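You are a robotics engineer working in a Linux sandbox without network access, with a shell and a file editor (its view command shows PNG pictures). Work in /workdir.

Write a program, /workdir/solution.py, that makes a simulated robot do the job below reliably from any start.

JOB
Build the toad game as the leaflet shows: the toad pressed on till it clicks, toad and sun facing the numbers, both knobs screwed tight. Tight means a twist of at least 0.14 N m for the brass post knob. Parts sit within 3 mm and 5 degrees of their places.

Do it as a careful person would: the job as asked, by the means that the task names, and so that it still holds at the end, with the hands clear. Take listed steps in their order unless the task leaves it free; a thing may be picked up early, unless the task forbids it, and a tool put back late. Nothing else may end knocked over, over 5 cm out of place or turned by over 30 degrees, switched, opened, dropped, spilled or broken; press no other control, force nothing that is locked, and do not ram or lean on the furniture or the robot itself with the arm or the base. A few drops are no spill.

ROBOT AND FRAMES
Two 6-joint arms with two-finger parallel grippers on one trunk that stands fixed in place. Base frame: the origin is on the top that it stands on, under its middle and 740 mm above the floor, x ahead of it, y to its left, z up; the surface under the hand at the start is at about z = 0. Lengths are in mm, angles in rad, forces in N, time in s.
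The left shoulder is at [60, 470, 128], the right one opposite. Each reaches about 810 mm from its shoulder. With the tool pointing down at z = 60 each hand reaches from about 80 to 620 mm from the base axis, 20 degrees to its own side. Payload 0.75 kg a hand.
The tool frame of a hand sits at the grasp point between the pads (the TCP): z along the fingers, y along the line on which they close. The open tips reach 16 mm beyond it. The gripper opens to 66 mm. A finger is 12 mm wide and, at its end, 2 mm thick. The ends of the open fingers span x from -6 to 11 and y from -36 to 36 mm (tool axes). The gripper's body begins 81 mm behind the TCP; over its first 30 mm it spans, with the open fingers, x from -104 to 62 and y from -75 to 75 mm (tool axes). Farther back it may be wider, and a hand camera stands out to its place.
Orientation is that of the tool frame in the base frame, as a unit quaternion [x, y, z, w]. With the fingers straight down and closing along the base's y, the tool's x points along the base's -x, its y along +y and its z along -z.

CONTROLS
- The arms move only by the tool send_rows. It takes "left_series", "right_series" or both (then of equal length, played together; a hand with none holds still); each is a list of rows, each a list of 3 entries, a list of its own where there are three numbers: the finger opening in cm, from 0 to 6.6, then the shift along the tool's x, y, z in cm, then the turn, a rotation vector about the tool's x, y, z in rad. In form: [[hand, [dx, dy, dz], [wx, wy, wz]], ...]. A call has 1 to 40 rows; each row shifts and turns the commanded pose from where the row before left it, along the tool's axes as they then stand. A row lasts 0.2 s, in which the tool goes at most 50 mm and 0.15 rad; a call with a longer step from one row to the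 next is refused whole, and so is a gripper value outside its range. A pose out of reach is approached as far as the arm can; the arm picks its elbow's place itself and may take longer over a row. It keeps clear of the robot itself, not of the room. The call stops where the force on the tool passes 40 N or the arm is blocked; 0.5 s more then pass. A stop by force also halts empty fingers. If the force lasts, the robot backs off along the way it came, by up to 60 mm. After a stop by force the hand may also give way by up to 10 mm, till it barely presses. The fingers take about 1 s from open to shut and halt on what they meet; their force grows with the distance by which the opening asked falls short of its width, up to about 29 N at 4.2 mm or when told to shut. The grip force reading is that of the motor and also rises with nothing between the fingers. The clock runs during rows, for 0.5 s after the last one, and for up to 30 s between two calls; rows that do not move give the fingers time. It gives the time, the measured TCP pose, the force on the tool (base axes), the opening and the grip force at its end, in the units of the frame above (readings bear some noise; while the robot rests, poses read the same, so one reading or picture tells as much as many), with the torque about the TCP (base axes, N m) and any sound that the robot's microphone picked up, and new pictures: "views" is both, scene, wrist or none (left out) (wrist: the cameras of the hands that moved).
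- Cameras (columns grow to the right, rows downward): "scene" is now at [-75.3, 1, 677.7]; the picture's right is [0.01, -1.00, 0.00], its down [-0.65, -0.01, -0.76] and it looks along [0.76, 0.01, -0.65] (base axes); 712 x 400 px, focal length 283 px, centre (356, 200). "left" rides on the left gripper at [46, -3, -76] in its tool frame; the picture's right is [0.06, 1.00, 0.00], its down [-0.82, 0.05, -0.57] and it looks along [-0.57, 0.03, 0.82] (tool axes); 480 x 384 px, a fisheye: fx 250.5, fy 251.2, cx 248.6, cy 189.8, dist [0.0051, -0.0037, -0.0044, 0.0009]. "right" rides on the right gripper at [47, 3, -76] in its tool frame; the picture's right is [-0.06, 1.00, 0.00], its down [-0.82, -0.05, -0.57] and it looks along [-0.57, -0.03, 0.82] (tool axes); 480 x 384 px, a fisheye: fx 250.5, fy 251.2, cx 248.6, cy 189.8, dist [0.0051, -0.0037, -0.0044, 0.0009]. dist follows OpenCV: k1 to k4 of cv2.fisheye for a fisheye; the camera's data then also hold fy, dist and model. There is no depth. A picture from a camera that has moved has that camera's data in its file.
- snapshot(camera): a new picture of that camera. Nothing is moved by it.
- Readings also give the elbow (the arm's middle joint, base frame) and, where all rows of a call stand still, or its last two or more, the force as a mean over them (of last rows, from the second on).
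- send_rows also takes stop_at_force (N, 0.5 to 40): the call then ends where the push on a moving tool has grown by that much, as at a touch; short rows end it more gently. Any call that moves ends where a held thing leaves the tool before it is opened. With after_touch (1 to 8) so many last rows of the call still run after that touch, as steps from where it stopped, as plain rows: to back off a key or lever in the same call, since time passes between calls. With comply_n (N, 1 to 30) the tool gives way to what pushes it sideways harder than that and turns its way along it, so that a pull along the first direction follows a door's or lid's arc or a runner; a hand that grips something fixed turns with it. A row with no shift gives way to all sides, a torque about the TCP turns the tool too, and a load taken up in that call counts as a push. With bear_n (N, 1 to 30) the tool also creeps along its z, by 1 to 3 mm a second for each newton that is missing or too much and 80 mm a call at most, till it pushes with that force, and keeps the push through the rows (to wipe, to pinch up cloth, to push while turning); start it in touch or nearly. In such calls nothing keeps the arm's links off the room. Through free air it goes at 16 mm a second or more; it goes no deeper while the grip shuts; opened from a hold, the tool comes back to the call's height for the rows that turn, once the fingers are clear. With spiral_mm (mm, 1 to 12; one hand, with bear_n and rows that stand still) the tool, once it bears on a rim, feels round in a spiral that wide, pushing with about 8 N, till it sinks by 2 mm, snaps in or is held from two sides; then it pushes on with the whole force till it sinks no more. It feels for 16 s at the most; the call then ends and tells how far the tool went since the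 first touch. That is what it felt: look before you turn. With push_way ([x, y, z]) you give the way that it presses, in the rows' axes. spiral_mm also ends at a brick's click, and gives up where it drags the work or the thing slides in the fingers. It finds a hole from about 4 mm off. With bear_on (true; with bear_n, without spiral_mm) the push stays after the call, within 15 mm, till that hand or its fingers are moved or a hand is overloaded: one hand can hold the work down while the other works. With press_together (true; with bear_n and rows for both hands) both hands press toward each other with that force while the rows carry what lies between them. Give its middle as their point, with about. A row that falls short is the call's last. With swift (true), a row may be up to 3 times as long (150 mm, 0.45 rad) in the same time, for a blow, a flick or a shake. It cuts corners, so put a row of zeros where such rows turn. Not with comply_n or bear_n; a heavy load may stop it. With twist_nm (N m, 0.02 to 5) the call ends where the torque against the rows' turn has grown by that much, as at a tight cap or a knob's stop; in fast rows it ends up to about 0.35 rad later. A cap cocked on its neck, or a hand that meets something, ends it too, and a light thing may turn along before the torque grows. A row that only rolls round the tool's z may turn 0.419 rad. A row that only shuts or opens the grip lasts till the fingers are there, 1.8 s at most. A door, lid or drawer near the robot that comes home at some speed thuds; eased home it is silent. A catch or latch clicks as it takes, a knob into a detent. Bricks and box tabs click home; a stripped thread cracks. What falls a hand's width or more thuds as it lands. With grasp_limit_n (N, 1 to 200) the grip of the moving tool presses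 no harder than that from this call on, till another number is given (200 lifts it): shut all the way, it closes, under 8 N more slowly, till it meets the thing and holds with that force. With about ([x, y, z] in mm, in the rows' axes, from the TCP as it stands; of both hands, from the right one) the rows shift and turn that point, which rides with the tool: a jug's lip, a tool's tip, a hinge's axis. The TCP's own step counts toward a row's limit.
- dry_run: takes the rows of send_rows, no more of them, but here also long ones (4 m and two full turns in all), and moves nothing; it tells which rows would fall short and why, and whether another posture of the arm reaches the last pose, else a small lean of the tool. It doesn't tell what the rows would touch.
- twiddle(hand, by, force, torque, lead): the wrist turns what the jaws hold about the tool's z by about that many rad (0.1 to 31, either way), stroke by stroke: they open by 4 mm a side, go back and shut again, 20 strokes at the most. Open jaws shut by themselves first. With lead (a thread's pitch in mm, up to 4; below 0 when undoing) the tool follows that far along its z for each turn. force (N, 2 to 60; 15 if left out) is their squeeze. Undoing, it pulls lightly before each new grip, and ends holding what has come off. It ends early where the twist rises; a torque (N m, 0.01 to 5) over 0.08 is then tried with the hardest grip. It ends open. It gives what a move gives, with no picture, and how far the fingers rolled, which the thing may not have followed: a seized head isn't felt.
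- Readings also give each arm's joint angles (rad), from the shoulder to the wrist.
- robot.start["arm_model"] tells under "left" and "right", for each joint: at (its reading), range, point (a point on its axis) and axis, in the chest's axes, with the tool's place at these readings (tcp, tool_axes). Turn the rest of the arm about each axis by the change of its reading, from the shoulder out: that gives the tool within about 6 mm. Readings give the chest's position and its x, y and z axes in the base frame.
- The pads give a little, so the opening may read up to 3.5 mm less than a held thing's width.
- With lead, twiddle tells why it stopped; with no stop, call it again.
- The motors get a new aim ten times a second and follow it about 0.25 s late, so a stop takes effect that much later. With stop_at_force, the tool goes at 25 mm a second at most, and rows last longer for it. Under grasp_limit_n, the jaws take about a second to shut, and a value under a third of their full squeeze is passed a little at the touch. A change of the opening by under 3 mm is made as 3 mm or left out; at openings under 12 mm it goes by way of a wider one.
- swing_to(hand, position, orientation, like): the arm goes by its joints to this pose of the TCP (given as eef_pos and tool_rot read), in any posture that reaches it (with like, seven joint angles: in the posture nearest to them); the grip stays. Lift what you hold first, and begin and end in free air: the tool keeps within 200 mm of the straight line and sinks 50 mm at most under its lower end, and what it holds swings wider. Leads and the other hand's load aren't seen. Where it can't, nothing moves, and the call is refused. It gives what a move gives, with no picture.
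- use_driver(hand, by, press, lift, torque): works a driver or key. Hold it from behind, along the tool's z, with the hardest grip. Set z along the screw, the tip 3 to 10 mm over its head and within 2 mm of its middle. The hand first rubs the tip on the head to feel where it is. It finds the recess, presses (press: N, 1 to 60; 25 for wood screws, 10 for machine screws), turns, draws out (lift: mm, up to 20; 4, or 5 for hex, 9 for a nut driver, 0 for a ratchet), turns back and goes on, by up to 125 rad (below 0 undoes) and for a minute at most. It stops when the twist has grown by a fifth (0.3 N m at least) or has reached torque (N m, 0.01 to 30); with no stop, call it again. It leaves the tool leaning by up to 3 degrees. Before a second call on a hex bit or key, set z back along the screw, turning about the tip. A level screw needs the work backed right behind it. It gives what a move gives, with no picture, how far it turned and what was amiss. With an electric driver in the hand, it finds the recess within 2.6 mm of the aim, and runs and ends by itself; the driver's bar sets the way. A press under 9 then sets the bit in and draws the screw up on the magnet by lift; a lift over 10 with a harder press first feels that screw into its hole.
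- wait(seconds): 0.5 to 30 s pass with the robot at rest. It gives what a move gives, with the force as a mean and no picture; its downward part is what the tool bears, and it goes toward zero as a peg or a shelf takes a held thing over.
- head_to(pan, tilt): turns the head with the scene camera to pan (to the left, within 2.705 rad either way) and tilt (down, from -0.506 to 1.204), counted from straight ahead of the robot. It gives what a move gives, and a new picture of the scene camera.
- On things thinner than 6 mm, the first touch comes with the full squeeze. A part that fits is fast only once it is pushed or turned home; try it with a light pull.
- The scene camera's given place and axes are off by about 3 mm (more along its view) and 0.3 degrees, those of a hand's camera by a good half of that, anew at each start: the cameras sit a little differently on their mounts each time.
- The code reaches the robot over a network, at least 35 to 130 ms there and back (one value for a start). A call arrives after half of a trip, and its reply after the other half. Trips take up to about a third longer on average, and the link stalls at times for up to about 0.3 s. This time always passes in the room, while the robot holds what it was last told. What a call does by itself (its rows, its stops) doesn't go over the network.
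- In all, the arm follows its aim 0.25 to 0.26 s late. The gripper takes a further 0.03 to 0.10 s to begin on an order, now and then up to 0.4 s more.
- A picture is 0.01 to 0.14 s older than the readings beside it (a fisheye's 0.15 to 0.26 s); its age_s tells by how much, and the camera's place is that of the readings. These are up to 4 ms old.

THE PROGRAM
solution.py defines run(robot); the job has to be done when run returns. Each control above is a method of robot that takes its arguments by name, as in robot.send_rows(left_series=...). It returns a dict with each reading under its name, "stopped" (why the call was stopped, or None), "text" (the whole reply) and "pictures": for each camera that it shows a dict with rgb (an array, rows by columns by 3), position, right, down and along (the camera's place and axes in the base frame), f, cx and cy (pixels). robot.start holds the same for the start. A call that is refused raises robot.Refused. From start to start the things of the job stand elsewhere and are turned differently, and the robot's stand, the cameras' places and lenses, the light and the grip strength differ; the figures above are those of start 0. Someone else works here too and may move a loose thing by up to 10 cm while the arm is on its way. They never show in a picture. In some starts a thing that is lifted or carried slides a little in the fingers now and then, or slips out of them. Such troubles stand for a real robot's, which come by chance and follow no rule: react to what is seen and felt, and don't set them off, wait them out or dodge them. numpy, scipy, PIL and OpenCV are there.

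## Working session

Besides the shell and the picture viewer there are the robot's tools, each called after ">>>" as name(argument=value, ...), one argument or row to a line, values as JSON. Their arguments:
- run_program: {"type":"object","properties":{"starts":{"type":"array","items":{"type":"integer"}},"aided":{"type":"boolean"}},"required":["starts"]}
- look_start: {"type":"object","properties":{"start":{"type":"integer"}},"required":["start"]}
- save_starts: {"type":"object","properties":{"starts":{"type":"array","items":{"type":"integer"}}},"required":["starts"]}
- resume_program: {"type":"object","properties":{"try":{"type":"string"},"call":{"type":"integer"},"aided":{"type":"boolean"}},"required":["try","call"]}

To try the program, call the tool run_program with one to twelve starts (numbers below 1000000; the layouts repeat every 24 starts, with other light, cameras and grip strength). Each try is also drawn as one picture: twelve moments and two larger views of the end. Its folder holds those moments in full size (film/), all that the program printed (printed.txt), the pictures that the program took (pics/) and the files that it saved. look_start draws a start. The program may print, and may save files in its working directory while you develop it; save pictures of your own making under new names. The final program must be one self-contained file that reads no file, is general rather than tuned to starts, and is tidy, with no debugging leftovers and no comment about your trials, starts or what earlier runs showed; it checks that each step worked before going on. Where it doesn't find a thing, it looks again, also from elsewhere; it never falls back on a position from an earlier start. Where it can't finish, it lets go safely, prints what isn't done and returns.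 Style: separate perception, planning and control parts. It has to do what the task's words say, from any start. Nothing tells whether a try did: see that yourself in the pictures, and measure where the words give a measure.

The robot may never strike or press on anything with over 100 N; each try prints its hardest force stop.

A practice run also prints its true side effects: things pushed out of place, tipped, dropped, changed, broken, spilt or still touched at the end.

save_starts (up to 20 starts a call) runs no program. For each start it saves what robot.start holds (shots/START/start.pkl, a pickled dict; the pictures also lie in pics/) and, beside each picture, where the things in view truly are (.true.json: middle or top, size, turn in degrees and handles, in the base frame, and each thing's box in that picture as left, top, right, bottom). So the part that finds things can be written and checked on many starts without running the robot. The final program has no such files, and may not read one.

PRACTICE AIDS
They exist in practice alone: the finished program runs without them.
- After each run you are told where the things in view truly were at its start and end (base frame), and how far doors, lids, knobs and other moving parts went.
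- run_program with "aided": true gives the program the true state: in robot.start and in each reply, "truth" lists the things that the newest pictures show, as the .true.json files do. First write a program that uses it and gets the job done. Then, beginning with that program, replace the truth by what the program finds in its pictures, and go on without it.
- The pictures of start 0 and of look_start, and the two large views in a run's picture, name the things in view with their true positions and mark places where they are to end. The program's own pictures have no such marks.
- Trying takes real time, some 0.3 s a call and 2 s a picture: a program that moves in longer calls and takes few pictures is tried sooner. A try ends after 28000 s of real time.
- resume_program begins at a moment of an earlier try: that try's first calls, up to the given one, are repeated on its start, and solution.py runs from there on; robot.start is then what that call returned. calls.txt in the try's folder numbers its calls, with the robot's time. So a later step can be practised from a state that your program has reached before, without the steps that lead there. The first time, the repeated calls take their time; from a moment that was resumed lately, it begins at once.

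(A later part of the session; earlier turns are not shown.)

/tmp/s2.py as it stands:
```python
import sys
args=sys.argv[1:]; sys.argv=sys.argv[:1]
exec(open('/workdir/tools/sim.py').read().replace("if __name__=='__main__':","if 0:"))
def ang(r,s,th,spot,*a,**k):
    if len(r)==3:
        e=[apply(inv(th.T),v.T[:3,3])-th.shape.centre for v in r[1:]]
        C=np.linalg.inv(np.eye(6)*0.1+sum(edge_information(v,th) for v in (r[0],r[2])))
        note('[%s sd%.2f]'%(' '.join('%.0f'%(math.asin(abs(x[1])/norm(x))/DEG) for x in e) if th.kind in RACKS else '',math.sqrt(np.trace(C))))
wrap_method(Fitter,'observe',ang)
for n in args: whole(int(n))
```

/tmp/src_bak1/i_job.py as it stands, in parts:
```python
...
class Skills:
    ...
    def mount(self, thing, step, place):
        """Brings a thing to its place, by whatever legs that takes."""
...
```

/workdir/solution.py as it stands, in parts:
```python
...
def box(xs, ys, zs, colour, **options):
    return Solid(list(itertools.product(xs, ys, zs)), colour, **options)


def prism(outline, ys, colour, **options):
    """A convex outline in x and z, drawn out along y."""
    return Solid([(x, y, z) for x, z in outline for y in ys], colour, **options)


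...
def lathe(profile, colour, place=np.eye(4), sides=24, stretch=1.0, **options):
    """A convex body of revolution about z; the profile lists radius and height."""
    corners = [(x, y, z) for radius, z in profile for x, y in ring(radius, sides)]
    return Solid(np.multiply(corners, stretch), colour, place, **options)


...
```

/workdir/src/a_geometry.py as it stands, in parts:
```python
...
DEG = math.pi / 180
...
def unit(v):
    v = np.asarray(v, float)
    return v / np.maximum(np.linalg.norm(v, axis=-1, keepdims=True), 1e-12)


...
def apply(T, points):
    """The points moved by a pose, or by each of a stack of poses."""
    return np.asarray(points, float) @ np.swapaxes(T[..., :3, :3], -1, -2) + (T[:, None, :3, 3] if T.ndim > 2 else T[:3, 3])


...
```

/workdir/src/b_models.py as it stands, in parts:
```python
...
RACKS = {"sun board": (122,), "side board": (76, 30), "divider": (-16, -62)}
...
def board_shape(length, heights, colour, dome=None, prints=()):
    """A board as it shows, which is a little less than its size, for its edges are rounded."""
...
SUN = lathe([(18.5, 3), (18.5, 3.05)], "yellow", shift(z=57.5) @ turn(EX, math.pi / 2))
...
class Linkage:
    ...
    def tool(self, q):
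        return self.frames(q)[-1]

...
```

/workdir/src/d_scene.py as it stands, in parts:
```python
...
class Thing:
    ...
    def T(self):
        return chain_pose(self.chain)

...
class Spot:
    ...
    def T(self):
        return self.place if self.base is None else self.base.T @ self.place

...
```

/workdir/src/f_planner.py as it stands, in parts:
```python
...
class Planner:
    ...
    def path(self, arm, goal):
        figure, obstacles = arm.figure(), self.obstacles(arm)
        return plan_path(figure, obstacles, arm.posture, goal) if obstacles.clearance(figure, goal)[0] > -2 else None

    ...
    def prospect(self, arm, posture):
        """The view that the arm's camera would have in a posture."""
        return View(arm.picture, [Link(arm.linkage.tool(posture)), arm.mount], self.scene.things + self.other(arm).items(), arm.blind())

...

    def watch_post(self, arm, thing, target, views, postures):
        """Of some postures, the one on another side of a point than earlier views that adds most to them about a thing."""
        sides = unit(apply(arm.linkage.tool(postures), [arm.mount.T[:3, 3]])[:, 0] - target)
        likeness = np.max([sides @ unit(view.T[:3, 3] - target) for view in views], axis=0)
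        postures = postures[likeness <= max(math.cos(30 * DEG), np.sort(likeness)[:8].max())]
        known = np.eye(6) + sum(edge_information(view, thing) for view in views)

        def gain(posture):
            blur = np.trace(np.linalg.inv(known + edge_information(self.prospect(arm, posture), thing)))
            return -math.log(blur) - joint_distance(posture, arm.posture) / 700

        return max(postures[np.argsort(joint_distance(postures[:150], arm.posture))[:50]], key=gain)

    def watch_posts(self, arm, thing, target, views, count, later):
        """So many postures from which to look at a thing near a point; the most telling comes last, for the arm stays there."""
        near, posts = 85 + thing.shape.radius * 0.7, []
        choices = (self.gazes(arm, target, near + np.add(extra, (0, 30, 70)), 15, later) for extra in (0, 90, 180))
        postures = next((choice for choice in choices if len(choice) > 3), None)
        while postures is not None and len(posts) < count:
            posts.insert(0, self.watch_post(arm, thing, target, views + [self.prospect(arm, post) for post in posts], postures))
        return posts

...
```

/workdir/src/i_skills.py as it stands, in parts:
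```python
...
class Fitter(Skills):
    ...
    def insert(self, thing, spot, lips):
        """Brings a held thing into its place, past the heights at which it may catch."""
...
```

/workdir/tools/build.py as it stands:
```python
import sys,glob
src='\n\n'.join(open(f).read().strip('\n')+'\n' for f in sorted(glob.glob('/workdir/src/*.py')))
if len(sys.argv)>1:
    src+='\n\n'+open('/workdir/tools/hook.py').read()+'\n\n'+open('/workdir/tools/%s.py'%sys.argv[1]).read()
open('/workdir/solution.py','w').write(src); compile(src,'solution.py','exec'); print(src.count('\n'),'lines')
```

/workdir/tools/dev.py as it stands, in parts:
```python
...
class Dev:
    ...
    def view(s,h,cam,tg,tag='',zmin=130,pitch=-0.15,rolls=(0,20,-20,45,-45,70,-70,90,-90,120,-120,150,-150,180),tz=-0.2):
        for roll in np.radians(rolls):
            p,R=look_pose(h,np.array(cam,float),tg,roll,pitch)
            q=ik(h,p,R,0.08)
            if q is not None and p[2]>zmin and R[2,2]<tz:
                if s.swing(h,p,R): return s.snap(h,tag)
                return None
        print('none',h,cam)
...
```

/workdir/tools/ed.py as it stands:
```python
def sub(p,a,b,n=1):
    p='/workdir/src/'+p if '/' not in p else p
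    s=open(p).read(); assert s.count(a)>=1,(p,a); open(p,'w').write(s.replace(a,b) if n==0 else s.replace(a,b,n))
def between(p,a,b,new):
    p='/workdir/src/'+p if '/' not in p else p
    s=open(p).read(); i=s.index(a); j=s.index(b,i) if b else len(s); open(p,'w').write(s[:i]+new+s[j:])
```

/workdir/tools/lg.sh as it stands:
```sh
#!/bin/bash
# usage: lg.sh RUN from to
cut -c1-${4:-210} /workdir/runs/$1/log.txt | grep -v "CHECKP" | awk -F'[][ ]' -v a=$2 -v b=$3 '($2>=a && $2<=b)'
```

```bash
cd /workdir && python3 - <<'E'
import sys; sys.path.insert(0,'tools')
from ed import *
sub('f_planner.py','''    def watch_post(self, arm, thing, target, views, postures):
        """Of some postures, the one on another side of a point than earlier views that adds most to them about a thing."""
        sides = unit(apply(arm.linkage.tool(postures), [arm.mount.T[:3, 3]])[:, 0] - target)
        likeness = np.max([sides @ unit(view.T[:3, 3] - target) for view in views], axis=0)
''','''    def watch_post(self, arm, thing, target, views, postures, facing):
        """Of some postures, the one on another side of a point than earlier views that adds most to them about a thing;
        if it is to be facing, it is not edge-on to a board."""
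        sides = unit(apply(arm.linkage.tool(postures), [arm.mount.T[:3, 3]])[:, 0] - target)
        likeness = np.max([sides @ unit(view.T[:3, 3] - target) for view in views], axis=0)
        if facing and thing.kind in RACKS:
            likeness += 3 * np.maximum(math.sin(25 * DEG) - np.abs(sides @ thing.T[:3, 1]), 0) ** 0.5
''')
sub('f_planner.py','''            posts.insert(0, self.watch_post(arm, thing, target, views + [self.prospect(arm, post) for post in posts], postures))
''','''            planned = [self.prospect(arm, post) for post in posts]
            posts.insert(0, self.watch_post(arm, thing, target, views + planned, postures, facing=not posts))
''')
E
grep -n "sun board\|SUN\|divider" src/b_models.py | head -20; (time python3 /tmp/s2.py 11 18 22 5) 2>&1 | cut -c1-1500
```

```text
9:RACKS = {"sun board": (122,), "side board": (76, 30), "divider": (-16, -62)}
130:SUN = lathe([(18.5, 3), (18.5, 3.05)], "yellow", shift(z=57.5) @ turn(EX, math.pi / 2))
137:    "divider": board_shape(153.6, (0.6, 46), "pale"), "side board": board_shape(185, (1.5, 39.2), "red", (50, 14)),
138:    "sun board": board_shape(232, (0.7, 39.6), "cream", (72, 66), [SUN]),
142:                                        for y in ys for solid in SHAPES[kind].solids if solid is not SUN])
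147:    Step("divider", "cabinet", [flat(35 * side, 0, math.pi / 2, FLOOR_Z) for side in SIGNS], (48, 40, 20)),
152:    Step("sun board", "cabinet", [shift(0, 99.1, WALL_Z)], (40,)),
11 [430.  12.] divi:L [56 56 sd0.78] divi:L divi:Rh [38 55 sd0.82] deck:R [ sd0.26] knob:R knob:L views1 toad:R [ sd0.31] whee:R views1 whee:R [ sd0.46] brid:L [ sd0.60] brid:L [ sd0.55] sun :L [18 28 sd0.64] side:L [64 64 sd0.88] side:L side:Rh [56 56 sd0.74] knob:R [ sd1.28] knob:L [ sd1.40] room2.4 | calls 746 pics 210 t 1139 cpu 65 
18 [430.  40.] pull15/c0 divi:L [70 46 sd0.67] divi:L [46 70 sd0.42] deck:R [ sd0.27] knob:R knob:L toad:R [ sd0.33] whee:R [ sd0.42] brid:L [ sd0.72] brid:L [ sd0.47] sun :L [16 29 sd0.61] side:L [64 57 sd0.72] side:L side:Rh [64 47 sd0.74] knob:L [ sd1.34] knob:R [ sd1.28] | calls 750 pics 216 t 1164 cpu 60 
22 [430. -45.] pull6/c0 divi:L [53 56 sd0.71] divi:L divi:Rh [56 56 sd0.79] deck:R [ sd0.27] knob:R knob:L toad:R [ sd0.37] whee:R [ sd0.48] brid:L [ sd0.54] brid:L brid:R [ sd0.59] sun :L [6 47 sd0.46] side:L [55 57 sd0.70] side:L side:Rh [45 45 sd0.75] knob:R [ sd1.28] knob:L [ sd1.31] room2.3 | calls 775 pics 219 t 1194 cpu 104 
5 [430.  56.] pull5/c0 divi:L [70 55 sd0.38] divi:L [56 56 sd0.78] deck:R [ sd0.26] knob:R knob:L toad:R [ sd0.31] whee:R [ sd0.47] brid:L [ sd0.68] brid:L [ sd0.47] sun :L [6 47 sd0.42] side:L [82 64 sd0.43] side:L side:Rh [55 57 sd0.74] knob:L [ sd1.42] room2.6 knob:R [ sd1.41] | calls 742 pics 211 t 1117 cpu 60 

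real	4m50.134s
user	4m45.817s
sys	0m7.130s
```

```bash
cd /workdir && cat src/b_models.py | sed -n 1,208p
```

```text
# =============================================================================
# MODELS: each thing stands on z = 0 of its own frame; the game's front is -y
# =============================================================================
SIGNS = (1, -1)
HALF_TURN = turn(EZ, math.pi)
FLOOR_Z, LEDGE_Z, WALL_Z, POST_Z, STUD_Z = 10.0, 58.0, 66.0, 106.0, 117.0
TRAY_Z, RIM_Z, DECK_REST_Z, WHEEL_HUB_Z = 5.0, 12.0, 23.0, 10.8
POSTS = [np.array([122.0 * a, 98.0 * b]) for a in SIGNS for b in SIGNS]
RACKS = {"sun board": (122,), "side board": (76, 30), "divider": (-16, -62)}


def cabinet_shape():
    def wood(xs, ys, zs, side=1):
        return box(np.multiply(xs, side), ys, zs, "wood")

    solids = [wood((-100, 100), (-78, 78), (0, FLOOR_Z)), wood((-134, 134), (86.2, 110), (0, WALL_Z)),
              wood((-110.2, 110.2), (78, 86.2), (0, LEDGE_Z)), wood((-110.2, 110.2), (-110, -78), (0, 30)),
              wood((-110.2, 110.2), (-110, -86.2), (LEDGE_Z, WALL_Z))]
    upper = (WALL_Z, POST_Z)
    for side in SIGNS:
        solids += [wood(*ranges, side) for ranges in (
            ((110.2, 134), (-110, 86.2), (0, WALL_Z)), ((100, 110.2), (-86.2, 78), (0, LEDGE_Z)),
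            ((110.2, 118.5), (86.2, 95.6), upper), ((125.5, 134), (86.2, 94), upper),
            ((117, 134), (94, 110), upper), ((110.2, 117), (102.6, 110), upper),
            ((110.2, 118.5), (-94, -86.2), upper), ((125.5, 134), (-94, -86.2), upper), ((110.2, 134), (-110, -94), upper))]
        for rib in ((26, 30.6), (39.6, 44)):
            solids += [wood(rib, (68.4, 78), (FLOOR_Z, 50), side), wood(rib, (-78, -68.4), (FLOOR_Z, 30), side)]
        solids.append(lathe([(2.8, POST_Z), (2.8, STUD_Z - 1.5), (1.8, STUD_Z - 0.5)], "brass", shift(124.6 * side, 101), sides=12))
    return Shape(solids, 2.5)


def deck_shape():
    peg = [(a * half, 30 + b * half, z) for a in SIGNS for b in SIGNS for half, z in ((7, 8), (7, 18.2), (5.7, 19.8))]
    solids = [box((-109, 109), (-85, 85), (0, 8), "green"), Solid(peg, "brass")]
    for side in SIGNS:
        solids += [lathe([(2.9, 8), (2.9, 15.8), (1.9, 17)], "brass", shift(x * side, -45), sides=12) for x in (44, 96)]
        xs = (21.5 * side, 25.5 * side)
        solids.append(box(xs, (-54, -36), (8, 23.2), "brass"))
        prong = ((3.1, 23.2), (9, 23.2), (9, 33.8), (5.9, 33.8), (3.1, 28.5))
        solids += [Solid([(x, y * half - 45, z) for x in xs for y, z in prong], "brass") for half in SIGNS]
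    holes = [(70 * a, 45 * b, 15.8, 0, 8) for a in SIGNS for b in SIGNS] + [(0, -45, 17.7, 0, 8)]
    return Shape(solids, 2.0, holes)


def board_shape(length, heights, colour, dome=None, prints=()):
    """A board as it shows, which is a little less than its size, for its edges are rounded."""
    solids, height = [box((-length / 2, length / 2), (-3, 3), heights, colour), *prints], heights[1]
    for angles in np.linspace(0, math.pi / 2, 13)[np.add.outer((0, 4, 8), range(5))] if dome else ():
        outline = [(side * dome[0] * math.cos(a), height + dome[1] * math.sin(a)) for a in angles for side in SIGNS]
        solids.append(prism(outline, (-3, 3), colour))
    return Shape(solids, 2.0, symmetries=() if prints else [HALF_TURN])


def toad_shape():
    def lump(radii, centre, pitch_deg=0, colour="brass"):
        return ellipsoid(radii, colour, shift(*centre) @ turn(EX, pitch_deg * DEG))

    solids = [lathe([(22.6, 0), (22.6, 15.7)], "brass", sides=32), lump((17.4, 21.6, 13.6), (0, 3.1, 28.9), -34),
              lump((15.6, 12.7, 5.8), (0, -15, 47.2), -29), lump((14.4, 9.1, 4.8), (0, -19.8, 33.9), 19),
              lump((12, 8.9, 4.9), (0, -17, 41.4), colour="dark")]
    for side in SIGNS:
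        solids += [lump((5.9, 12.2, 6.4), (16.9 * side, 7, 19.9)), lump((4.5, 4.5, 10.4), (11.7 * side, -12.8, 22)),
                   lump((4.3, 3.9, 4.2), (9.7 * side, -10.7, 52.2))]
    return Shape(solids, 2.0)


def wheel_shape():
    hub = shift(z=WHEEL_HUB_Z)
    solids = [lathe([(2.2, -31), (2.2, 31)], "chrome", hub @ turn(EY, math.pi / 2), sides=12)]
    solids += [box((-18.9, 18.9), (-13.9, 13.9), (-1.4, 1.4), "yellow", place=hub @ turn(EX, side * math.pi / 4)) for side in SIGNS]
    rolls = combos(hub, turns(EX, 90), inv(hub), turns(EZ, 180))
    return Shape(solids, 1.5, symmetries=rolls[1:], marks=[(24 * side, 0, WHEEL_HUB_Z) for side in SIGNS])


def bridge_shape():
    solids = [lathe([(7.35, 0), (7.35, 12.8)], "chrome", shift(26 * side), sides=16) for side in SIGNS]
    angles = np.linspace(0, math.pi, 17)
    for a, b in zip(angles, angles[1:]):
        outline = [((27.6 + k) * math.cos(t), 12.1 + (22.9 + k) * math.sin(t)) for t in (a, b) for k in (-1.6, 1.6)]
        solids.append(prism(outline, (-5.9, 5.9), "chrome"))
    return Shape(solids, 1.5, symmetries=[HALF_TURN])


def knob_shape():
    dome = [(12.6 * math.cos(a), 12.1 + 6.6 * math.sin(a)) for a in np.linspace(0, 1.35, 5)]
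    solids = [lathe([(12.9, 2.5), (12.9, 12.1)], "brass"), lathe(dome, "brass"), lathe([(9.4, 0), (9.4, 2.5)], "brass")]
    return Shape(solids, 1.5, symmetries=turns(EZ, 15)[1:], marks=[(0, 0, 0), (0, 0, 9)])


def tray_shape(extras):
    def outline(inset):
        return [(a * 116 + (14 - inset) * math.cos(t), b * 136 + (14 - inset) * math.sin(t))
                for k, (a, b) in enumerate(((1, 1), (-1, 1), (-1, -1), (1, -1))) for t in (k + np.linspace(0, 1, 3)) * math.pi / 2]

    outer, inner = outline(0), outline(3)
    solids = [Solid([(x, y, z) for x, y in inner for z in (0, TRAY_Z)], "grey", edges=False)]
    for k in range(len(outer)):
        solids.append(Solid([(*rim[j], z) for rim in (outer, inner) for j in (k - 1, k) for z in (0, RIM_Z)], "grey"))
    return Shape(solids + extras, 4.0)


def leaflet_shape():
    panel = shift(0, -92, 2) @ turn(EX, -29.6 * DEG)
    solids = [box((-210, 210), (-96, 96), (0, 1.5), "paper"), box((-210, 210), (-1, 1), (0, 302), "paper", place=panel)]
    for side in SIGNS:
        strut = [(126 * side + t, y, z) for t in SIGNS for y, z in ((-88, 1.5), (84, 1.5), (28, 208))]
        solids.append(Solid(apply(inv(panel), strut), "paper", panel))
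    return Shape(solids, 6.0)


def finger_solids(opening):
    """Both fingers in the tool frame."""
    def inner(z):
        return 0.089 * (16 - z)

    ends = ((-1.6, 16, 1.85), (8.3, 16, 1.85), (22.8, -56, 26.5), (-26, -56, 16))
    blade = [(x, inner(z) + t, z) for x, z, thickness in ends for t in (0, thickness)]
    lobe = [(17.5 + x, inner(z - 51) + t, z - 51) for x, z in ring(9.3, 12) for t in (0, 18)]
    root = [(x, y, z) for x in (-19, 18) for z in (-80, -58) for y in (inner(z), 25)]
    return [Solid(np.add(corners, (0, opening / 2, 0)) * (1, side, 1), "dark", edges=corners is blade)
            for corners in (blade, lobe, root) for side in SIGNS]


@functools.cache
def hand_shape(opening):
    body = [((-22, 28), (-72, 72), (-112, -80)), ((-30, 24), (-30, 30), (-225, -112)), ((-104, -30), (-23, 23), (-148, -104))]
    return Shape(finger_solids(opening) + [box(*ranges, "dark", edges=False) for ranges in body], 3.0)


SUN = lathe([(18.5, 3), (18.5, 3.05)], "yellow", shift(z=57.5) @ turn(EX, math.pi / 2))
LUGS = [box((54 * a, 66 * a), (y + 3.6 * b, y + 9.6 * b), (TRAY_Z, 19), "pale")
        for ys in RACKS.values() for y in ys for a in SIGNS for b in SIGNS]
BARS = [box((30 * side, 40 * side), (-25, 125), (TRAY_Z, DECK_REST_Z), "pale") for side in SIGNS]
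SHAPES = {
    "cabinet": cabinet_shape(), "deck": deck_shape(), "toad": toad_shape(), "wheel": wheel_shape(),
    "bridge": bridge_shape(), "knob": knob_shape(), "leaflet": leaflet_shape(),
    "divider": board_shape(153.6, (0.6, 46), "pale"), "side board": board_shape(185, (1.5, 39.2), "red", (50, 14)),
    "sun board": board_shape(232, (0.7, 39.6), "cream", (72, 66), [SUN]),
    "board tray": tray_shape(LUGS), "deck tray": tray_shape(BARS),
}
SHAPES["full board tray"] = tray_shape([Solid(solid.corners, solid.colour, shift(0, y, TRAY_Z)) for kind, ys in RACKS.items()
                                        for y in ys for solid in SHAPES[kind].solids if solid is not SUN])

# The leaflet's steps in their order: the part, what it goes on, its places there, and the heights over them at which it may catch.
Step = collections.namedtuple("Step", "kind base places lips")
STEPS = [
    Step("divider", "cabinet", [flat(35 * side, 0, math.pi / 2, FLOOR_Z) for side in SIGNS], (48, 40, 20)),
    Step("deck", "cabinet", [shift(z=LEDGE_Z)], (48, 8)),
    Step("toad", "deck", [shift(0, 30, 8)], (12,)),
    Step("wheel", "deck", [shift(0, -45, 14.8)], (19,)),
    Step("bridge", "deck", [shift(70 * side, -45, 8) for side in SIGNS], (9,)),
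    Step("sun board", "cabinet", [shift(0, 99.1, WALL_Z)], (40,)),
    Step("side board", "cabinet", [flat(122 * side, 0, math.pi / 2, WALL_Z) for side in SIGNS], (40,)),
    Step("knob", "cabinet", [shift(124.6 * side, 101, POST_Z) for side in SIGNS], (12,)),
]

# The room round the head's post, out of which the robot would steer an arm by itself.
TRUNK_SHAPE = Shape([box((-150, 90), (-250, 250), (0, 900), "dark", edges=False)], 200)
UPPER_ARM_SHAPE = Shape([box((-24, 24), (-24, 24), (0, 300), "dark", edges=False), box((-30, 90), (-42, 42), (265, 335), "dark", edges=False)], 30)
FOREARM_SHAPE = Shape([box((-half, half), (-half, half), zs, "dark", edges=False) for half, zs in ((38, (0, 80)), (24, (80, 190)), (38, (190, 330)))], 30)
OPEN, PAD = 66.0, np.array([3.0, 0.0, 8.0])
UPPER_ARM, FOREARM, HAND = (60.0, 0.0, 300.0), 300.0, 199.7
JOINT_AXES = (EZ, EY, EY, EZ, EY, EZ)
JOINT_LOW = np.array([-2.9, -1.7, 0.6, -2.9, 0.2, -2.92])
JOINT_HIGH = np.array([2.9, 1.15, 2.95, 2.9, 2.1, 2.92])
JOINT_WEIGHT = np.array([550.0, 500.0, 400.0, 200.0, 220.0, 110.0])


class Linkage:
    """The kinematics of one arm; all methods take stacks of joint vectors or poses too."""

    def __init__(self, shoulder):
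        self.shoulder = np.asarray(shoulder, float)
        mirror = -np.sign(shoulder[1])
        self.signs = np.array([mirror, 1, 1, mirror, 1, mirror])
        self.lengths = [pose(position=p) for p in (shoulder, 0 * EZ, UPPER_ARM, FOREARM * EZ, 0 * EZ, 0 * EZ)]

    def frames(self, q):
        T, frames = np.eye(4), []
        for k, axis in enumerate(JOINT_AXES):
            T = T @ self.lengths[k] @ turn(axis, self.signs[k] * q[..., k])
            frames.append(T)
        return frames + [T @ shift(z=HAND)]

    def tool(self, q):
        return self.frames(q)[-1]

    @staticmethod
    def outreach(q):
        """How far the wrist stands out from the shoulder's upright axis."""
        return UPPER_ARM[0] * np.cos(q[..., 1]) + UPPER_ARM[2] * np.sin(q[..., 1]) + FOREARM * np.sin(q[..., 1] + q[..., 2])

    def joints(self, T, limited=True):
        """The elbow-up joint angles for tool poses; nan where there are none."""
        R = T[..., :3, :3]
        wrist = T[..., :3, 3] - HAND * R[..., 2] - self.shoulder
        upper, knee = norm(UPPER_ARM), math.atan2(UPPER_ARM[0], UPPER_ARM[2])
        cosine = (np.sum(wrist ** 2, axis=-1) - upper ** 2 - FOREARM ** 2) / (2 * upper * FOREARM)
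        bend = np.arccos(np.clip(cosine, -1, 1))
        heading = np.arctan2(wrist[..., 1], wrist[..., 0])
        lean = (np.arctan2(np.hypot(wrist[..., 0], wrist[..., 1]), wrist[..., 2])
                - np.arctan2(FOREARM * np.sin(bend), upper + FOREARM * np.cos(bend)))
        M = (turn(EY, -lean - bend) @ turn(EZ, -heading))[..., :3, :3] @ R
        q = self.signs * np.stack([heading, lean - knee, bend + knee, np.arctan2(M[..., 1, 2], M[..., 0, 2]),
                                   np.arccos(np.clip(M[..., 2, 2], -1, 1)), np.arctan2(M[..., 2, 1], -M[..., 2, 0])], axis=-1)
        if limited:
            q[np.any((q < JOINT_LOW) | (q > JOINT_HIGH), axis=-1)] = np.nan
        return q
```

```bash
cd /workdir && python3 - <<'E'
import sys; sys.path.insert(0,'tools')
from ed import *
sub('b_models.py','''def board_shape(length, heights, colour, dome=None, prints=()):
    """A board as it shows, which is a little less than its size, for its edges are rounded."""
    solids, height = [box((-length / 2, length / 2), (-3, 3), heights, colour), *prints], heights[1]''','''def board_shape(length, heights, colour, dome=None, prints=(), faces=(-3, 3)):
    """A board as it shows, which is a little less than its size, for its edges are rounded."""
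    solids, height = [box((-length / 2, length / 2), faces, heights, colour), *prints], heights[1]''')
sub('b_models.py','''solids.append(prism(outline, (-3, 3), colour))''','''solids.append(prism(outline, faces, colour))''')
sub('b_models.py','''SUN = lathe([(18.5, 3), (18.5, 3.05)]''','''SUN = lathe([(18.5, 3.1), (18.5, 3.15)]''')
sub('b_models.py','''"cream", (72, 66), [SUN]),''','''"cream", (72, 66), [SUN], (-3.1, 3.1)),''')
E
python3 tools/build.py x_full && tail -30 solution.py && cat src/j_job.py
```

```text
3096 lines
def _rf(r,s,views,*a,**k):
    for c,v in VIEWS:
        if any(v is w for w in views):
            im=draw(v,2,items=[i for i in v.items if isinstance(i,Thing) and i.kind!='leaflet']); cv2.putText(im,str(c),(4,16),0,0.55,(0,255,0),1); LAST[id(v)]=im
wrap_method(Scene,'refine',_rf)
def guarded(f):
    def run(robot):
        try: f(robot)
        except Exception: log(traceback.format_exc()[-900:]); print('CRASH'); mark(DEV['J'])
        finally: flush()
    return run
def finish(J,skip=False):
    try:
        if not skip: J.build()
        else:
            for step in STEPS:
                if J.open_places[step.kind] and (step.kind!='toad' or not any(k.middle[1]>100 for k in J.scene.all('knob'))): J.take_step(step)
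                while J.open_places[step.kind]: J.persist(J.build_in,step)
    except Trouble as e: print('Stopped',e)
    J.persist(J.clear_hands); print('open',{k:len(v) for k,v in J.open_places.items() if v},'calls',DEV['calls'],'t %.0f'%DEV['t'],'real %.0f'%(time.time()-DEV['t0']))
def pin_all(sc):
    for st in STEPS[:7]:
        for t in sc.all(st.kind):
            if t.carrier is not None and getattr(t.carrier,'kind','')==st.base:
                b=sc.one(st.base); t.pin(Spot(b,b.T@min(st.places,key=lambda p:norm(p[:3,3]-t.link.T[:3,3]))))


verbose(); Job.ATTEMPTS=8
@guarded
def run(robot): finish(fresh(robot))
# =============================================================================
# THE JOB
# =============================================================================
class Job:
    """The leaflet's steps in their order, each tried again when something goes wrong."""
    ATTEMPTS = 10

    def __init__(self, station, planner):
        self.scene, self.station, self.planner = station.scene, station, planner
        self.scout, self.hauler, self.fitter, self.fastener = (skills(station, planner) for skills in (Scout, Hauler, Fitter, Fastener))
        self.parts, self.site, self.unfastened = [], None, None
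        self.open_places = {step.kind: list(step.places) for step in STEPS}

    def persist(self, action, *arguments):
        """Tries an action till it works; after each trouble the hands are taken clear first."""
        for attempt in range(self.ATTEMPTS):
            try:
                for arm in sorted(self.station.arms, key=lambda arm: arm.load is not None) if attempt else ():
                    self.fitter.recover(arm)
                return action(*arguments)
            except Trouble as trouble:
                print(f"Trouble: {trouble}.")
        raise Trouble("there were too many troubles with one step")

    def survey(self):
        self.parts = self.scout.survey()
        self.site = self.planner.work_site()

    def set_cabinet(self):
        self.scout.check_table()
        self.hauler.place_cabinet(self.site)

    def choose(self, step):
        """The part and the place of a step that are easiest to bring together now."""
        def cost(pair):
            spot = Spot(base, base.T @ pair[1])
            return 0.0 if spot.seats(pair[0]) else Router(self.planner, pair[0]).route(spot.T, step.lips[0]).cost

        loose = [part for part in self.parts if part.kind == step.kind and not part.link.pinned]
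        for part in loose:
            if part not in self.scene.things:
                self.scout.find_again(part)
        base = self.scene.one(step.base)
        pairs = list(itertools.product([part for part in loose if part.held] or loose, self.open_places[step.kind]))
        return min(pairs, key=cost) if len(pairs) > 1 else pairs[0]

    def put_in(self, step):
        """Puts one more part of a step into its place, unless it has dropped in there, and lets go of it."""
        distance, angle = gap_between(self.scene.one("cabinet").T, self.site)
        if (distance > 25 or angle > 10 * DEG) and self.open_places["sun board"] and not any(arm.load for arm in self.station.arms):
            self.hauler.place_cabinet(self.site)
        part, place = self.choose(step)
        base, self.station.sounds = self.scene.one(step.base), ""
        spot = Spot(base, base.T @ place)
        if part.held or not spot.seats(part):
            spot = self.fitter.fetch(part, step, place)
            self.fitter.insert(part, spot, step.lips)
            if step.kind == "knob":
                self.fastener.start_knob(part, spot)
            else:
                self.fitter.let_go(part.carrier.arm, spot)
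        if step.kind == "knob":
            self.fastener.thread(part, spot, spot.misses(part)[0, 2])
        else:
            self.fitter.check_seat(part, spot)
        self.unfastened = part, spot, place

    def build_in(self, step):
        """Builds in one more part of a step; a part that is in its place already only has to be made fast."""
        self.scout.check_table()
        if self.unfastened is None or self.unfastened[0] not in self.scene.things:
            self.unfastened = None
            self.put_in(step)
        part, spot, place = self.unfastened
        if step.kind == "toad":
            self.fastener.press_toad(part)
        elif step.kind == "knob":
            self.fastener.screw(part, spot)
        self.open_places[step.kind] = [other for other in self.open_places[step.kind] if other is not place]
        self.unfastened = None

    def ferry(self, knob):
        """Takes a knob over the bare deck to the left arm's side, for later the boards stand in the way."""
        self.scout.check_table()
        if knob not in self.scene.things:
            self.scout.find_again(knob)
        self.fitter.fetch(knob, STEPS[-1], STEPS[-1].places[0], bearer=self.station.arms[0])
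        self.fitter.rest(knob, self.planner.free_spot(knob.carrier.arm))

    def take_step(self, step):
        if step.kind == "toad":
            knobs, shoulder = [part for part in self.parts if part.kind == "knob"], self.station.arms[1].linkage.shoulder
            self.persist(self.ferry, max(knobs, key=lambda knob: norm(knob.middle - shoulder)))
        while self.open_places[step.kind]:
            self.persist(self.build_in, step)

    def build(self):
        self.persist(self.survey)
        self.persist(self.set_cabinet)
        for step in STEPS:
            self.take_step(step)

    def clear_hands(self):
        """Sets down what is held, and takes both arms aside."""
        for arm in self.station.arms:
            self.fitter.withdraw(arm)
            if arm.load is not None:
                self.fitter.put_away(arm)
        for arm in self.station.arms:
            self.fitter.park(arm)


def run(robot):
    station = Station(robot, Scene())
    job = Job(station, Planner(station.scene, station.arms))
    for action in (job.build, functools.partial(job.persist, job.clear_hands)):
        try:
            action()
        except Trouble as trouble:
            print(f"Stopped: {trouble}.")
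    undone = [f"{len(places)} x {kind}" for kind, places in job.open_places.items() if places]
    print("Not done: " + ", ".join(undone) + "." if undone else "The toad game is built.")
```

>>> run_program(
  starts=[285,282,286,269,275,264],
  aided=true,
)

```text
start 285: the program ran to its end; ended at 1747 s after 1253 calls; force stops 0; side effects: none; picture: runs/062_start285/film.png
truly, at the start (base frame, mm): toad game cabinet middle [500.0, -20.0, 59.0], turned 171.0 degrees; cream sun board middle [356.0, 370.0, 58.0], turned 66.0 degrees; red side board middle [398.0, 351.0, 32.0], turned 66.0 degrees; red side board middle [440.0, 333.0, 32.0], turned 66.0 degrees; pale divider middle [482.0, 315.0, 28.0], turned 66.0 degrees; pale divider middle [524.0, 296.0, 28.0], turned 66.0 degrees; green deck middle [420.0, -295.0, 40.0], turned 90.0 degrees; yellow paddle wheel middle [463.0, -453.0, 11.0], turned 3.0 degrees; chrome bridge middle [549.0, 220.0, 23.0], turned 66.0 degrees; chrome bridge middle [580.0, 295.0, 23.0], turned 116.0 degrees; brass toad middle [569.0, -213.0, 34.0], turned 90.0 degrees; brass post knob middle [567.0, -313.0, 14.0], turned -20.0 degrees; brass post knob middle [585.0, -360.0, 14.0], turned 90.0 degrees; toad game leaflet middle [182.0, -92.0, 133.0], turned 90.0 degrees; grey parts tray middle [470.0, -295.0, 12.0], turned 90.0 degrees; grey parts tray middle [467.0, 321.0, 10.0], turned 66.0 degrees
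truly, at the end (base frame, mm): toad game cabinet middle [429.0, 14.0, 59.0], turned 89.0 degrees; cream sun board middle [330.0, 15.0, 119.0], turned 89.0 degrees; red side board middle [428.0, -109.0, 93.0], turned -1.0 degrees; red side board middle [430.0, 135.0, 93.0], turned 179.0 degrees; pale divider middle [429.0, 49.0, 33.0], turned -1.0 degrees; green deck middle [430.0, 15.0, 75.0], turned 89.0 degrees; yellow paddle wheel middle [475.0, 13.0, 84.0], turned -91.0 degrees; chrome bridge middle [473.0, -56.0, 84.0], turned 89.0 degrees; chrome bridge middle [476.0, 84.0, 84.0], turned 89.0 degrees; brass toad middle [403.0, 15.0, 95.0], turned 90.0 degrees; brass post knob middle [326.0, -109.0, 115.0], turned 76.0 degrees; brass post knob middle [330.0, 140.0, 115.0], turned 36.0 degrees; grey parts tray middle [468.0, 326.0, 10.0], turned 68.0 degrees; grey parts tray middle [468.0, -302.0, 12.0], turned 90.0 degrees; toad game leaflet middle [182.0, -92.0, 133.0], turned 90.0 degrees
[1253] open {} calls 1253 t 1747 real 2686

start 282: the program ran to its end; ended at 1890 s after 1342 calls; force stops 0; side effects: none; picture: runs/062_start282/film.png
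truly, at the start (base frame, mm): toad game cabinet middle [554.0, 49.0, 59.0], turned 84.0 degrees; cream sun board middle [411.0, 357.0, 58.0], turned 91.0 degrees; red side board middle [457.0, 358.0, 32.0], turned 91.0 degrees; red side board middle [503.0, 358.0, 32.0], turned 91.0 degrees; pale divider middle [549.0, 359.0, 28.0], turned 91.0 degrees; pale divider middle [595.0, 360.0, 28.0], turned 91.0 degrees; green deck middle [450.0, -288.0, 40.0], turned 100.0 degrees; yellow paddle wheel middle [587.0, -299.0, 16.0], turned -171.0 degrees; chrome bridge middle [648.0, 300.0, 23.0], turned 91.0 degrees; chrome bridge middle [647.0, 420.0, 23.0], turned 91.0 degrees; brass toad middle [583.0, -183.0, 34.0], turned 100.0 degrees; brass post knob middle [585.0, -367.0, 14.0], turned 100.0 degrees; brass post knob middle [642.0, -365.0, 14.0], turned -85.0 degrees; toad game leaflet middle [196.0, 96.0, 133.0], turned 95.0 degrees; grey parts tray middle [499.0, -280.0, 12.0], turned 100.0 degrees
truly, at the end (base frame, mm): toad game cabinet middle [423.0, 37.0, 59.0], turned 90.0 degrees; cream sun board middle [325.0, 36.0, 119.0], turned 90.0 degrees; red side board middle [423.0, 159.0, 93.0], turned -180.0 degrees; red side board middle [424.0, -85.0, 93.0], turned 0.0 degrees; pale divider middle [424.0, 72.0, 33.0], turned -180.0 degrees; pale divider middle [425.0, 2.0, 33.0], turned -180.0 degrees; green deck middle [424.0, 38.0, 75.0], turned 90.0 degrees; yellow paddle wheel middle [470.0, 39.0, 84.0], turned -90.0 degrees; chrome bridge middle [469.0, -32.0, 84.0], turned 90.0 degrees; chrome bridge middle [469.0, 108.0, 84.0], turned 90.0 degrees; brass toad middle [398.0, 37.0, 95.0], turned 89.0 degrees; brass post knob middle [324.0,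 -88.0, 115.0], turned -178.0 degrees; brass post knob middle [322.0, 161.0, 115.0], turned 8.0 degrees; grey parts tray middle [531.0, 359.0, 10.0], turned 91.0 degrees; grey parts tray middle [503.0, -282.0, 12.0], turned 101.0 degrees; toad game leaflet middle [196.0, 96.0, 133.0], turned 95.0 degrees
[459] Trouble: the hand did not get round the knob.
[1182] Trouble: the knob is not where it was.
[1342] open {} calls 1342 t 1890 real 2847

start 286: the program ran to its end; ended at 1950 s after 1267 calls; force stops 0; side effects: none; picture: runs/062_start286/film.png
truly, at the start (base frame, mm): toad game cabinet middle [449.0, -47.0, 59.0], turned 100.0 degrees; cream sun board middle [398.0, 255.0, 58.0], turned 90.0 degrees; red side board middle [444.0, 255.0, 32.0], turned 90.0 degrees; red side board middle [490.0, 255.0, 32.0], turned 90.0 degrees; pale divider middle [536.0, 255.0, 28.0], turned 90.0 degrees; pale divider middle [582.0, 255.0, 28.0], turned 90.0 degrees; green deck middle [470.0, -345.0, 40.0], turned 90.0 degrees; yellow paddle wheel middle [636.0, -339.0, 16.0], turned 155.0 degrees; chrome bridge middle [635.0, 195.0, 23.0], turned 90.0 degrees; chrome bridge middle [656.0, 340.0, 22.0], turned 176.0 degrees; brass toad middle [619.0, -263.0, 34.0], turned 90.0 degrees; brass post knob middle [519.0, -500.0, 9.0], turned 62.0 degrees; brass post knob middle [631.0, -398.0, 14.0], turned 178.0 degrees; toad game leaflet middle [200.0, -68.0, 133.0], turned 89.0 degrees; grey parts tray middle [520.0, -345.0, 12.0], turned 90.0 degrees
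truly, at the end (base frame, mm): toad game cabinet middle [425.0, -48.0, 59.0], turned 89.0 degrees; cream sun board middle [327.0, -47.0, 119.0], turned 89.0 degrees; red side board middle [428.0, 73.0, 93.0], turned 179.0 degrees; red side board middle [423.0, -170.0, 93.0], turned -1.0 degrees; green deck middle [426.0, -47.0, 75.0], turned 89.0 degrees; yellow paddle wheel middle [472.0, -49.0, 84.0], turned -91.0 degrees; chrome bridge middle [470.0, -118.0, 84.0], turned 89.0 degrees; chrome bridge middle [473.0, 21.0, 84.0], turned 89.0 degrees; brass toad middle [400.0, -47.0, 95.0], turned 89.0 degrees; brass post knob middle [322.0, -170.0, 115.0], turned 150.0 degrees; brass post knob middle [328.0, 79.0, 115.0], turned 126.0 degrees; grey parts tray middle [520.0, -345.0, 12.0], turned 90.0 degrees; grey parts tray middle [519.0, 255.0, 10.0], turned 90.0 degrees; toad game leaflet middle [200.0, -68.0, 133.0], turned 89.0 degrees
[1087] Trouble: the knob sits askew in the hand.
[1096] Trouble: the right hand met something.
[1267] open {} calls 1267 t 1950 real 2967

start 269: the program ran to its end; ended at 1942 s after 1323 calls; force stops 0; side effects: none; picture: runs/062_start269/film.png
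truly, at the start (base frame, mm): toad game cabinet middle [453.0, 64.0, 59.0], turned 93.0 degrees; cream sun board middle [398.0, 355.0, 58.0], turned 90.0 degrees; red side board middle [444.0, 355.0, 32.0], turned 90.0 degrees; red side board middle [490.0, 355.0, 32.0], turned 90.0 degrees; pale divider middle [536.0, 355.0, 28.0], turned 90.0 degrees; pale divider middle [582.0, 355.0, 28.0], turned 90.0 degrees; green deck middle [447.0, -245.0, 40.0], turned 90.0 degrees; yellow paddle wheel middle [581.0, -292.0, 16.0], turned -94.0 degrees; chrome bridge middle [635.0, 295.0, 23.0], turned 90.0 degrees; chrome bridge middle [678.0, 381.0, 22.0], turned 144.0 degrees; brass toad middle [596.0, -162.0, 34.0], turned 90.0 degrees; brass post knob middle [638.0, -404.0, 9.0], turned 88.0 degrees; brass post knob middle [497.0, -403.0, 9.0], turned 123.0 degrees; toad game leaflet middle [211.0, 11.0, 133.0], turned 92.0 degrees; grey parts tray middle [497.0, -245.0, 12.0], turned 90.0 degrees; grey parts tray middle [520.0, 355.0, 10.0], turned 90.0 degrees
truly, at the end (base frame, mm): toad game cabinet middle [424.0, 55.0, 59.0], turned 89.0 degrees; cream sun board middle [325.0, 59.0, 119.0], turned 89.0 degrees; red side board middle [427.0, 178.0, 93.0], turned -1.0 degrees; red side board middle [421.0, -66.0, 93.0], turned -1.0 degrees; pale divider middle [425.0, 90.0, 33.0], turned 179.0 degrees; pale divider middle [423.0, 20.0, 33.0], turned 178.0 degrees; green deck middle [425.0, 55.0, 75.0], turned 89.0 degrees; yellow paddle wheel middle [470.0, 54.0, 84.0], turned -91.0 degrees; chrome bridge middle [471.0, 123.0, 84.0], turned 89.0 degrees; chrome bridge middle [468.0, -16.0, 84.0], turned 89.0 degrees; brass toad middle [398.0, 55.0, 95.0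], turned 89.0 degrees; brass post knob middle [327.0, 182.0, 115.0], turned 176.0 degrees; brass post knob middle [320.0, -66.0, 115.0], turned 58.0 degrees; grey parts tray middle [518.0, 355.0, 10.0], turned 90.0 degrees; grey parts tray middle [497.0, -245.0, 12.0], turned 90.0 degrees
[382] Trouble: the knob sits askew in the hand.
[590] Trouble: the wheel is not where it was.
[1323] open {} calls 1323 t 1942 real 3002

start 275: the program ran to its end; ended at 1601 s after 1177 calls; force stops 0; side effects: none; picture: runs/062_start275/film.png
truly, at the start (base frame, mm): toad game cabinet middle [434.0, 6.0, 59.0], turned 91.0 degrees; cream sun board middle [348.0, 305.0, 58.0], turned 90.0 degrees; red side board middle [394.0, 305.0, 32.0], turned 90.0 degrees; red side board middle [440.0, 305.0, 32.0], turned 90.0 degrees; pale divider middle [486.0, 305.0, 28.0], turned 90.0 degrees; pale divider middle [532.0, 305.0, 28.0], turned 90.0 degrees; green deck middle [429.0, -280.0, 40.0], turned 89.0 degrees; yellow paddle wheel middle [596.0, -449.0, 11.0], turned 42.0 degrees; chrome bridge middle [585.0, 245.0, 23.0], turned 90.0 degrees; chrome bridge middle [636.0, 277.0, 18.0], turned 105.0 degrees; brass toad middle [579.0, -202.0, 34.0], turned 89.0 degrees; brass post knob middle [505.0, -447.0, 9.0], turned 88.0 degrees; brass post knob middle [589.0, -309.0, 14.0], turned -49.0 degrees; toad game leaflet middle [174.0, 124.0, 133.0], turned 92.0 degrees; grey parts tray middle [479.0, -281.0, 12.0], turned 89.0 degrees; grey parts tray middle [470.0, 305.0, 10.0], turned 90.0 degrees
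truly, at the end (base frame, mm): toad game cabinet middle [427.0, 12.0, 59.0], turned 91.0 degrees; cream sun board middle [328.0, 10.0, 119.0], turned 91.0 degrees; red side board middle [428.0, -110.0, 93.0], turned 1.0 degrees; red side board middle [425.0, 134.0, 93.0], turned 0.0 degrees; pale divider middle [427.0, -23.0, 33.0], turned 1.0 degrees; green deck middle [428.0, 11.0, 75.0], turned 91.0 degrees; yellow paddle wheel middle [473.0, 12.0, 84.0], turned 91.0 degrees; chrome bridge middle [472.0, 82.0, 84.0], turned 91.0 degrees; chrome bridge middle [473.0, -59.0, 84.0], turned 91.0 degrees; brass toad middle [401.0, 11.0, 95.0], turned 89.0 degrees; brass post knob middle [328.0, -114.0, 115.0], turned -173.0 degrees; brass post knob middle [325.0, 135.0, 115.0], turned -3.0 degrees; grey parts tray middle [468.0, 305.0, 10.0], turned 90.0 degrees; grey parts tray middle [479.0, -281.0, 12.0], turned 89.0 degrees; toad game leaflet middle [174.0, 124.0, 133.0], turned 92.0 degrees
[1177] open {} calls 1177 t 1601 real 2522

start 264: the program ran to its end; ended at 1754 s after 1200 calls; force stops 0; side effects: none; picture: runs/062_start264/film.png
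truly, at the start (base frame, mm): toad game cabinet middle [525.0, 2.0, 59.0], turned 90.0 degrees; cream sun board middle [357.0, 319.0, 58.0], turned 83.0 degrees; red side board middle [403.0, 314.0, 32.0], turned 83.0 degrees; red side board middle [448.0, 309.0, 32.0], turned 83.0 degrees; pale divider middle [494.0, 303.0, 28.0], turned 83.0 degrees; pale divider middle [540.0, 298.0, 28.0], turned 83.0 degrees; green deck middle [433.0, -282.0, 40.0], turned 89.0 degrees; yellow paddle wheel middle [578.0, -284.0, 16.0], turned 89.0 degrees; chrome bridge middle [585.0, 232.0, 23.0], turned 83.0 degrees; chrome bridge middle [627.0, 351.0, 22.0], turned -53.0 degrees; brass toad middle [582.0, -202.0, 34.0], turned 89.0 degrees; brass post knob middle [498.0, -455.0, 9.0], turned 142.0 degrees; brass post knob middle [621.0, -445.0, 9.0], turned -132.0 degrees; grey parts tray middle [483.0, -283.0, 12.0], turned 89.0 degrees; toad game leaflet middle [171.0, 116.0, 133.0], turned 94.0 degrees
truly, at the end (base frame, mm): toad game cabinet middle [429.0, 10.0, 59.0], turned 89.0 degrees; cream sun board middle [330.0, 11.0, 119.0], turned 89.0 degrees; red side board middle [431.0, 133.0, 93.0], turned -1.0 degrees; red side board middle [428.0, -111.0, 93.0], turned -1.0 degrees; pale divider middle [430.0, 45.0, 33.0], turned 179.0 degrees; pale divider middle [429.0, -25.0, 33.0], turned -1.0 degrees; green deck middle [430.0, 11.0, 75.0], turned 89.0 degrees; yellow paddle wheel middle [475.0, 10.0, 84.0], turned 89.0 degrees; chrome bridge middle [474.0, -59.0, 84.0], turned 90.0 degrees; chrome bridge middle [475.0, 80.0, 84.0], turned -91.0 degrees; brass toad middle [403.0, 11.0, 95.0], turned 89.0 degrees; brass post knob middle [327.0, -113.0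, 115.0], turned -129.0 degrees; brass post knob middle [330.0, 136.0, 115.0], turned 135.0 degrees; grey parts tray middle [477.0, 305.0, 10.0], turned 83.0 degrees; grey parts tray middle [483.0, -283.0, 12.0], turned 89.0 degrees; toad game leaflet middle [171.0, 116.0, 133.0], turned 94.0 degrees
[511] Trouble: the wheel sits askew in the hand.
[1200] open {} calls 1200 t 1754 real 2653
```

```bash
cd /workdir && python3 tools/st_ins.py 062 2>&1 | tail -30 | cut -c1-220; for r in runs/062_*; do echo $r; grep -n "Trouble" $r/log.txt | cut -c1-150; done; ls runs/062_start285 | head -20; cat runs/062_start285/printed.txt | tail -5 | cut -c1-600
```

```text
divider 12 lowerings [(3, 11), (4, 1)] stuck 0
   first jump mean [ 0.02 -0.22 -0.77] sd [0.34 0.43 0.61]
   obs |x| 2.3 z 63.8 3.9
deck 7 lowerings [(1, 1), (2, 4), (3, 2)] stuck 1
   first jump mean [0.32 0.13 0.02] sd [0.7  0.46 0.59]
   obs |x| 0.7 z 56.6 15.4
toad 8 lowerings [(2, 6), (3, 2)] stuck 2
   obs |x| 1.7 z 24.2 3.3
wheel 7 lowerings [(0, 1), (1, 5), (2, 1)] stuck 1
   first jump mean [-0.36 -0.06 -0.04] sd [0.34 0.34 1.09]
   obs |x| 1.5 z 33.0 2.4
bridge 12 lowerings [(1, 9), (2, 3)] stuck 0
   first jump mean [ 0.04  0.09 -0.03] sd [0.74 0.25 0.84]
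   obs |x| 1.2 z 22.6 2.4
sun board 7 lowerings [(1, 5), (2, 2)] stuck 1
   first jump mean [ 0.2   0.   -0.15] sd [0.17 0.12 0.51]
   obs |x| 1.4 z 54.1 4.9
      062_start264 717 [ 1.5  0.7 55.5] [([0.4, 0.2, -0.2], 2.4)] 1 -0.1
      062_start269 787 [ 0.2 -1.  54.4] [([-0.1, -0.0, -0.7], 1.0)] 1 -0.1
      062_start275 690 [-1.6 -1.8 47.5] [([0.0, 0.3, -0.2], 4.2), ([0.2, -0.0, -0.1], 1.4)] 2 0.4
      062_start282 810 [ 1.8  0.  58.5] [([-3.4, 2.2, -0.5], 3.6), ([-0.4, 0.0, -0.5], 4.1)] 2 None
      062_start282 863 [-1.4 -1.2 46.1] [([0.3, -0.2, 0.2], 0.5)] 1 0.1
      062_start285 783 [-0.3 -0.4 59.2] [([0.3, 0.1, 0.5], 0.2)] 1 0.1
      062_start286 735 [ 2.8 -1.4 57.4] [([0.3, 0.1, -0.6], 0.6)] 1 -0.0
side board 12 lowerings [(1, 11), (2, 1)] stuck 0
   first jump mean [ 0.27 -0.15 -0.52] sd [1.13 0.46 0.32]
   obs |x| 1.1 z 55.5 2.1
knob 13 lowerings [(0, 1), (1, 11), (2, 1)] stuck 1
   first jump mean [-0.6  0.4  1. ] sd [0. 0. 0.]
   obs |x| 1.5 z 27.3 2.2
runs/062_start264
207:[511 795 1183] PRINT Trouble: the wheel sits askew in the hand.
runs/062_start269
150:[382 594 910] PRINT Trouble: the knob sits askew in the hand.
227:[590 900 1518] PRINT Trouble: the wheel is not where it was.
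runs/062_start275
runs/062_start282
164:[459 640 991] PRINT Trouble: the hand did not get round the knob.
467:[1182 1644 2536] PRINT Trouble: the knob is not where it was.
runs/062_start285
runs/062_start286
458:[1087 1670 2574] PRINT Trouble: the knob sits askew in the hand.
464:[1096 1710 2626] PRINT Trouble: the right hand met something.
c0.pkl
c1091.pkl
c114.pkl
c1252.pkl
c200.pkl
c291.pkl
c385.pkl
c44.pkl
c445.pkl
c555.pkl
c625.pkl
c692.pkl
c756.pkl
c813.pkl
c867.pkl
c939.pkl
calls.txt
film
film.png
log.txt
[1253] open {} calls 1253 t 1747 real 2686
```

```bash
cd /workdir && tools/lg.sh 062_start282 790 880 200
```

```text
[791 1105 1766] sight sun board True [0.94 0.61] (415.8 355.0 5.0 | -0.0 -0.0 90.6) 
[796 1110 1770] fingers 0 [5.1]
[799 1113 1775] sight sun board True [0.94 0.59] (414.9 354.8 28.5 | -0.1 0.2 90.8) 
[799 1113 1775] ROUTE sun board left fit 0.9 pad[ 0  0 93] lean15 w5 (330.5 35.2 66.0 | -0.0 0.0 90.0) None
[803 1119 1784] sight sun board True [0.93 0.83] (330.3 35.2 123.5 | 0.4 0.1 89.8) 
[810 1137 1811] sight sun board True [0.76 0.89] (329.9 36.8 124.5 | 0.2 0.1 89.5) 
[810 1137 1811] observed 3 x 1.8..1.8 y -0.8..0.8 z 58.3..58.7 (0.45 0.03 0.21 | 0.02 -0.84 0.22) [0.88 0.88]
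[820 1146 1825] watch x 0.8..0.8 y -0.4..0.6 z 41.9..42.6 | x 0.5..0.5 y -0.5..0.3 z 42.9..43.2 [0.87 0.87]
[821 1146 1827] slow swing 2.0
[825 1151 1833] lowered (-1.84 -2.21 -2.14 | 0.09 -0.09 -0.34) [0.9 1.3 7.6]
[829 1154 1841] watch x 2.5..2.5 y -2.9..-1.5 z 34.4..34.7 | x -1.0..-0.8 y -0.3..0.3 z 30.4..37.7 [0.84 0.86]
[838 1161 1854] watch x -0.5..-0.5 y -0.2..-0.0 z 43.5..44.1 | x -0.2..-0.2 y -2.0..-0.3 z 43.7..45.4 [0.86 0.87]
[839 1161 1856] slow swing 1.7
[845 1167 1863] watch x 0.1..0.1 y 0.1..0.2 z 42.3..42.9 | x -0.0..0.0 y -0.8..-0.2 z 43.1..43.1 [0.84 0.87]
[846 1167 1865] slow swing 1.9
[850 1172 1870] lowered (0.17 0.45 -4.03 | 0.13 0.48 0.33) [ 4.4 -6.   4.5]
[854 1174 1877] watch x -0.1..-0.1 y -0.5..0.7 z 36.0..38.0 | x -0.5..-0.5 y -0.3..0.5 z 35.4..37.7 [0.86 0.86]
[857 1177 1882] sight sun board True [0.94 0.75] (330.0 32.1 113.1 | -0.3 0.7 89.6) 
[863 1189 1899] sight sun board True [0.76 0.87] (331.0 32.7 112.1 | -0.2 0.6 89.6) 
[863 1189 1900] observed 3 x -1.5..-1.4 y -2.0..-0.5 z 44.8..47.4 (0.15 0.05 -0.07 | -0.02 1.79 0.16) [0.86 0.8 ]
[864 1189 1902] slow swing 2.8
[870 1195 1910] watch x 0.0..0.0 y 0.6..0.8 z 42.7..42.8 | x 0.0..0.1 y 0.5..0.6 z 42.8..42.9 [0.88 0.86]
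[871 1195 1912] slow swing 1.9
[875 1200 1917] lowered (0.43 0.18 0.12 | 0.17 0.11 -0.06) [ 5.4 -8.   1.6]
[879 1203 1922] watch x -0.6..-0.6 y 0.6..1.0 z 32.8..33.2 | x -0.3..-0.3 y 0.5..0.7 z 33.1..33.3 [0.84 0.87]
```

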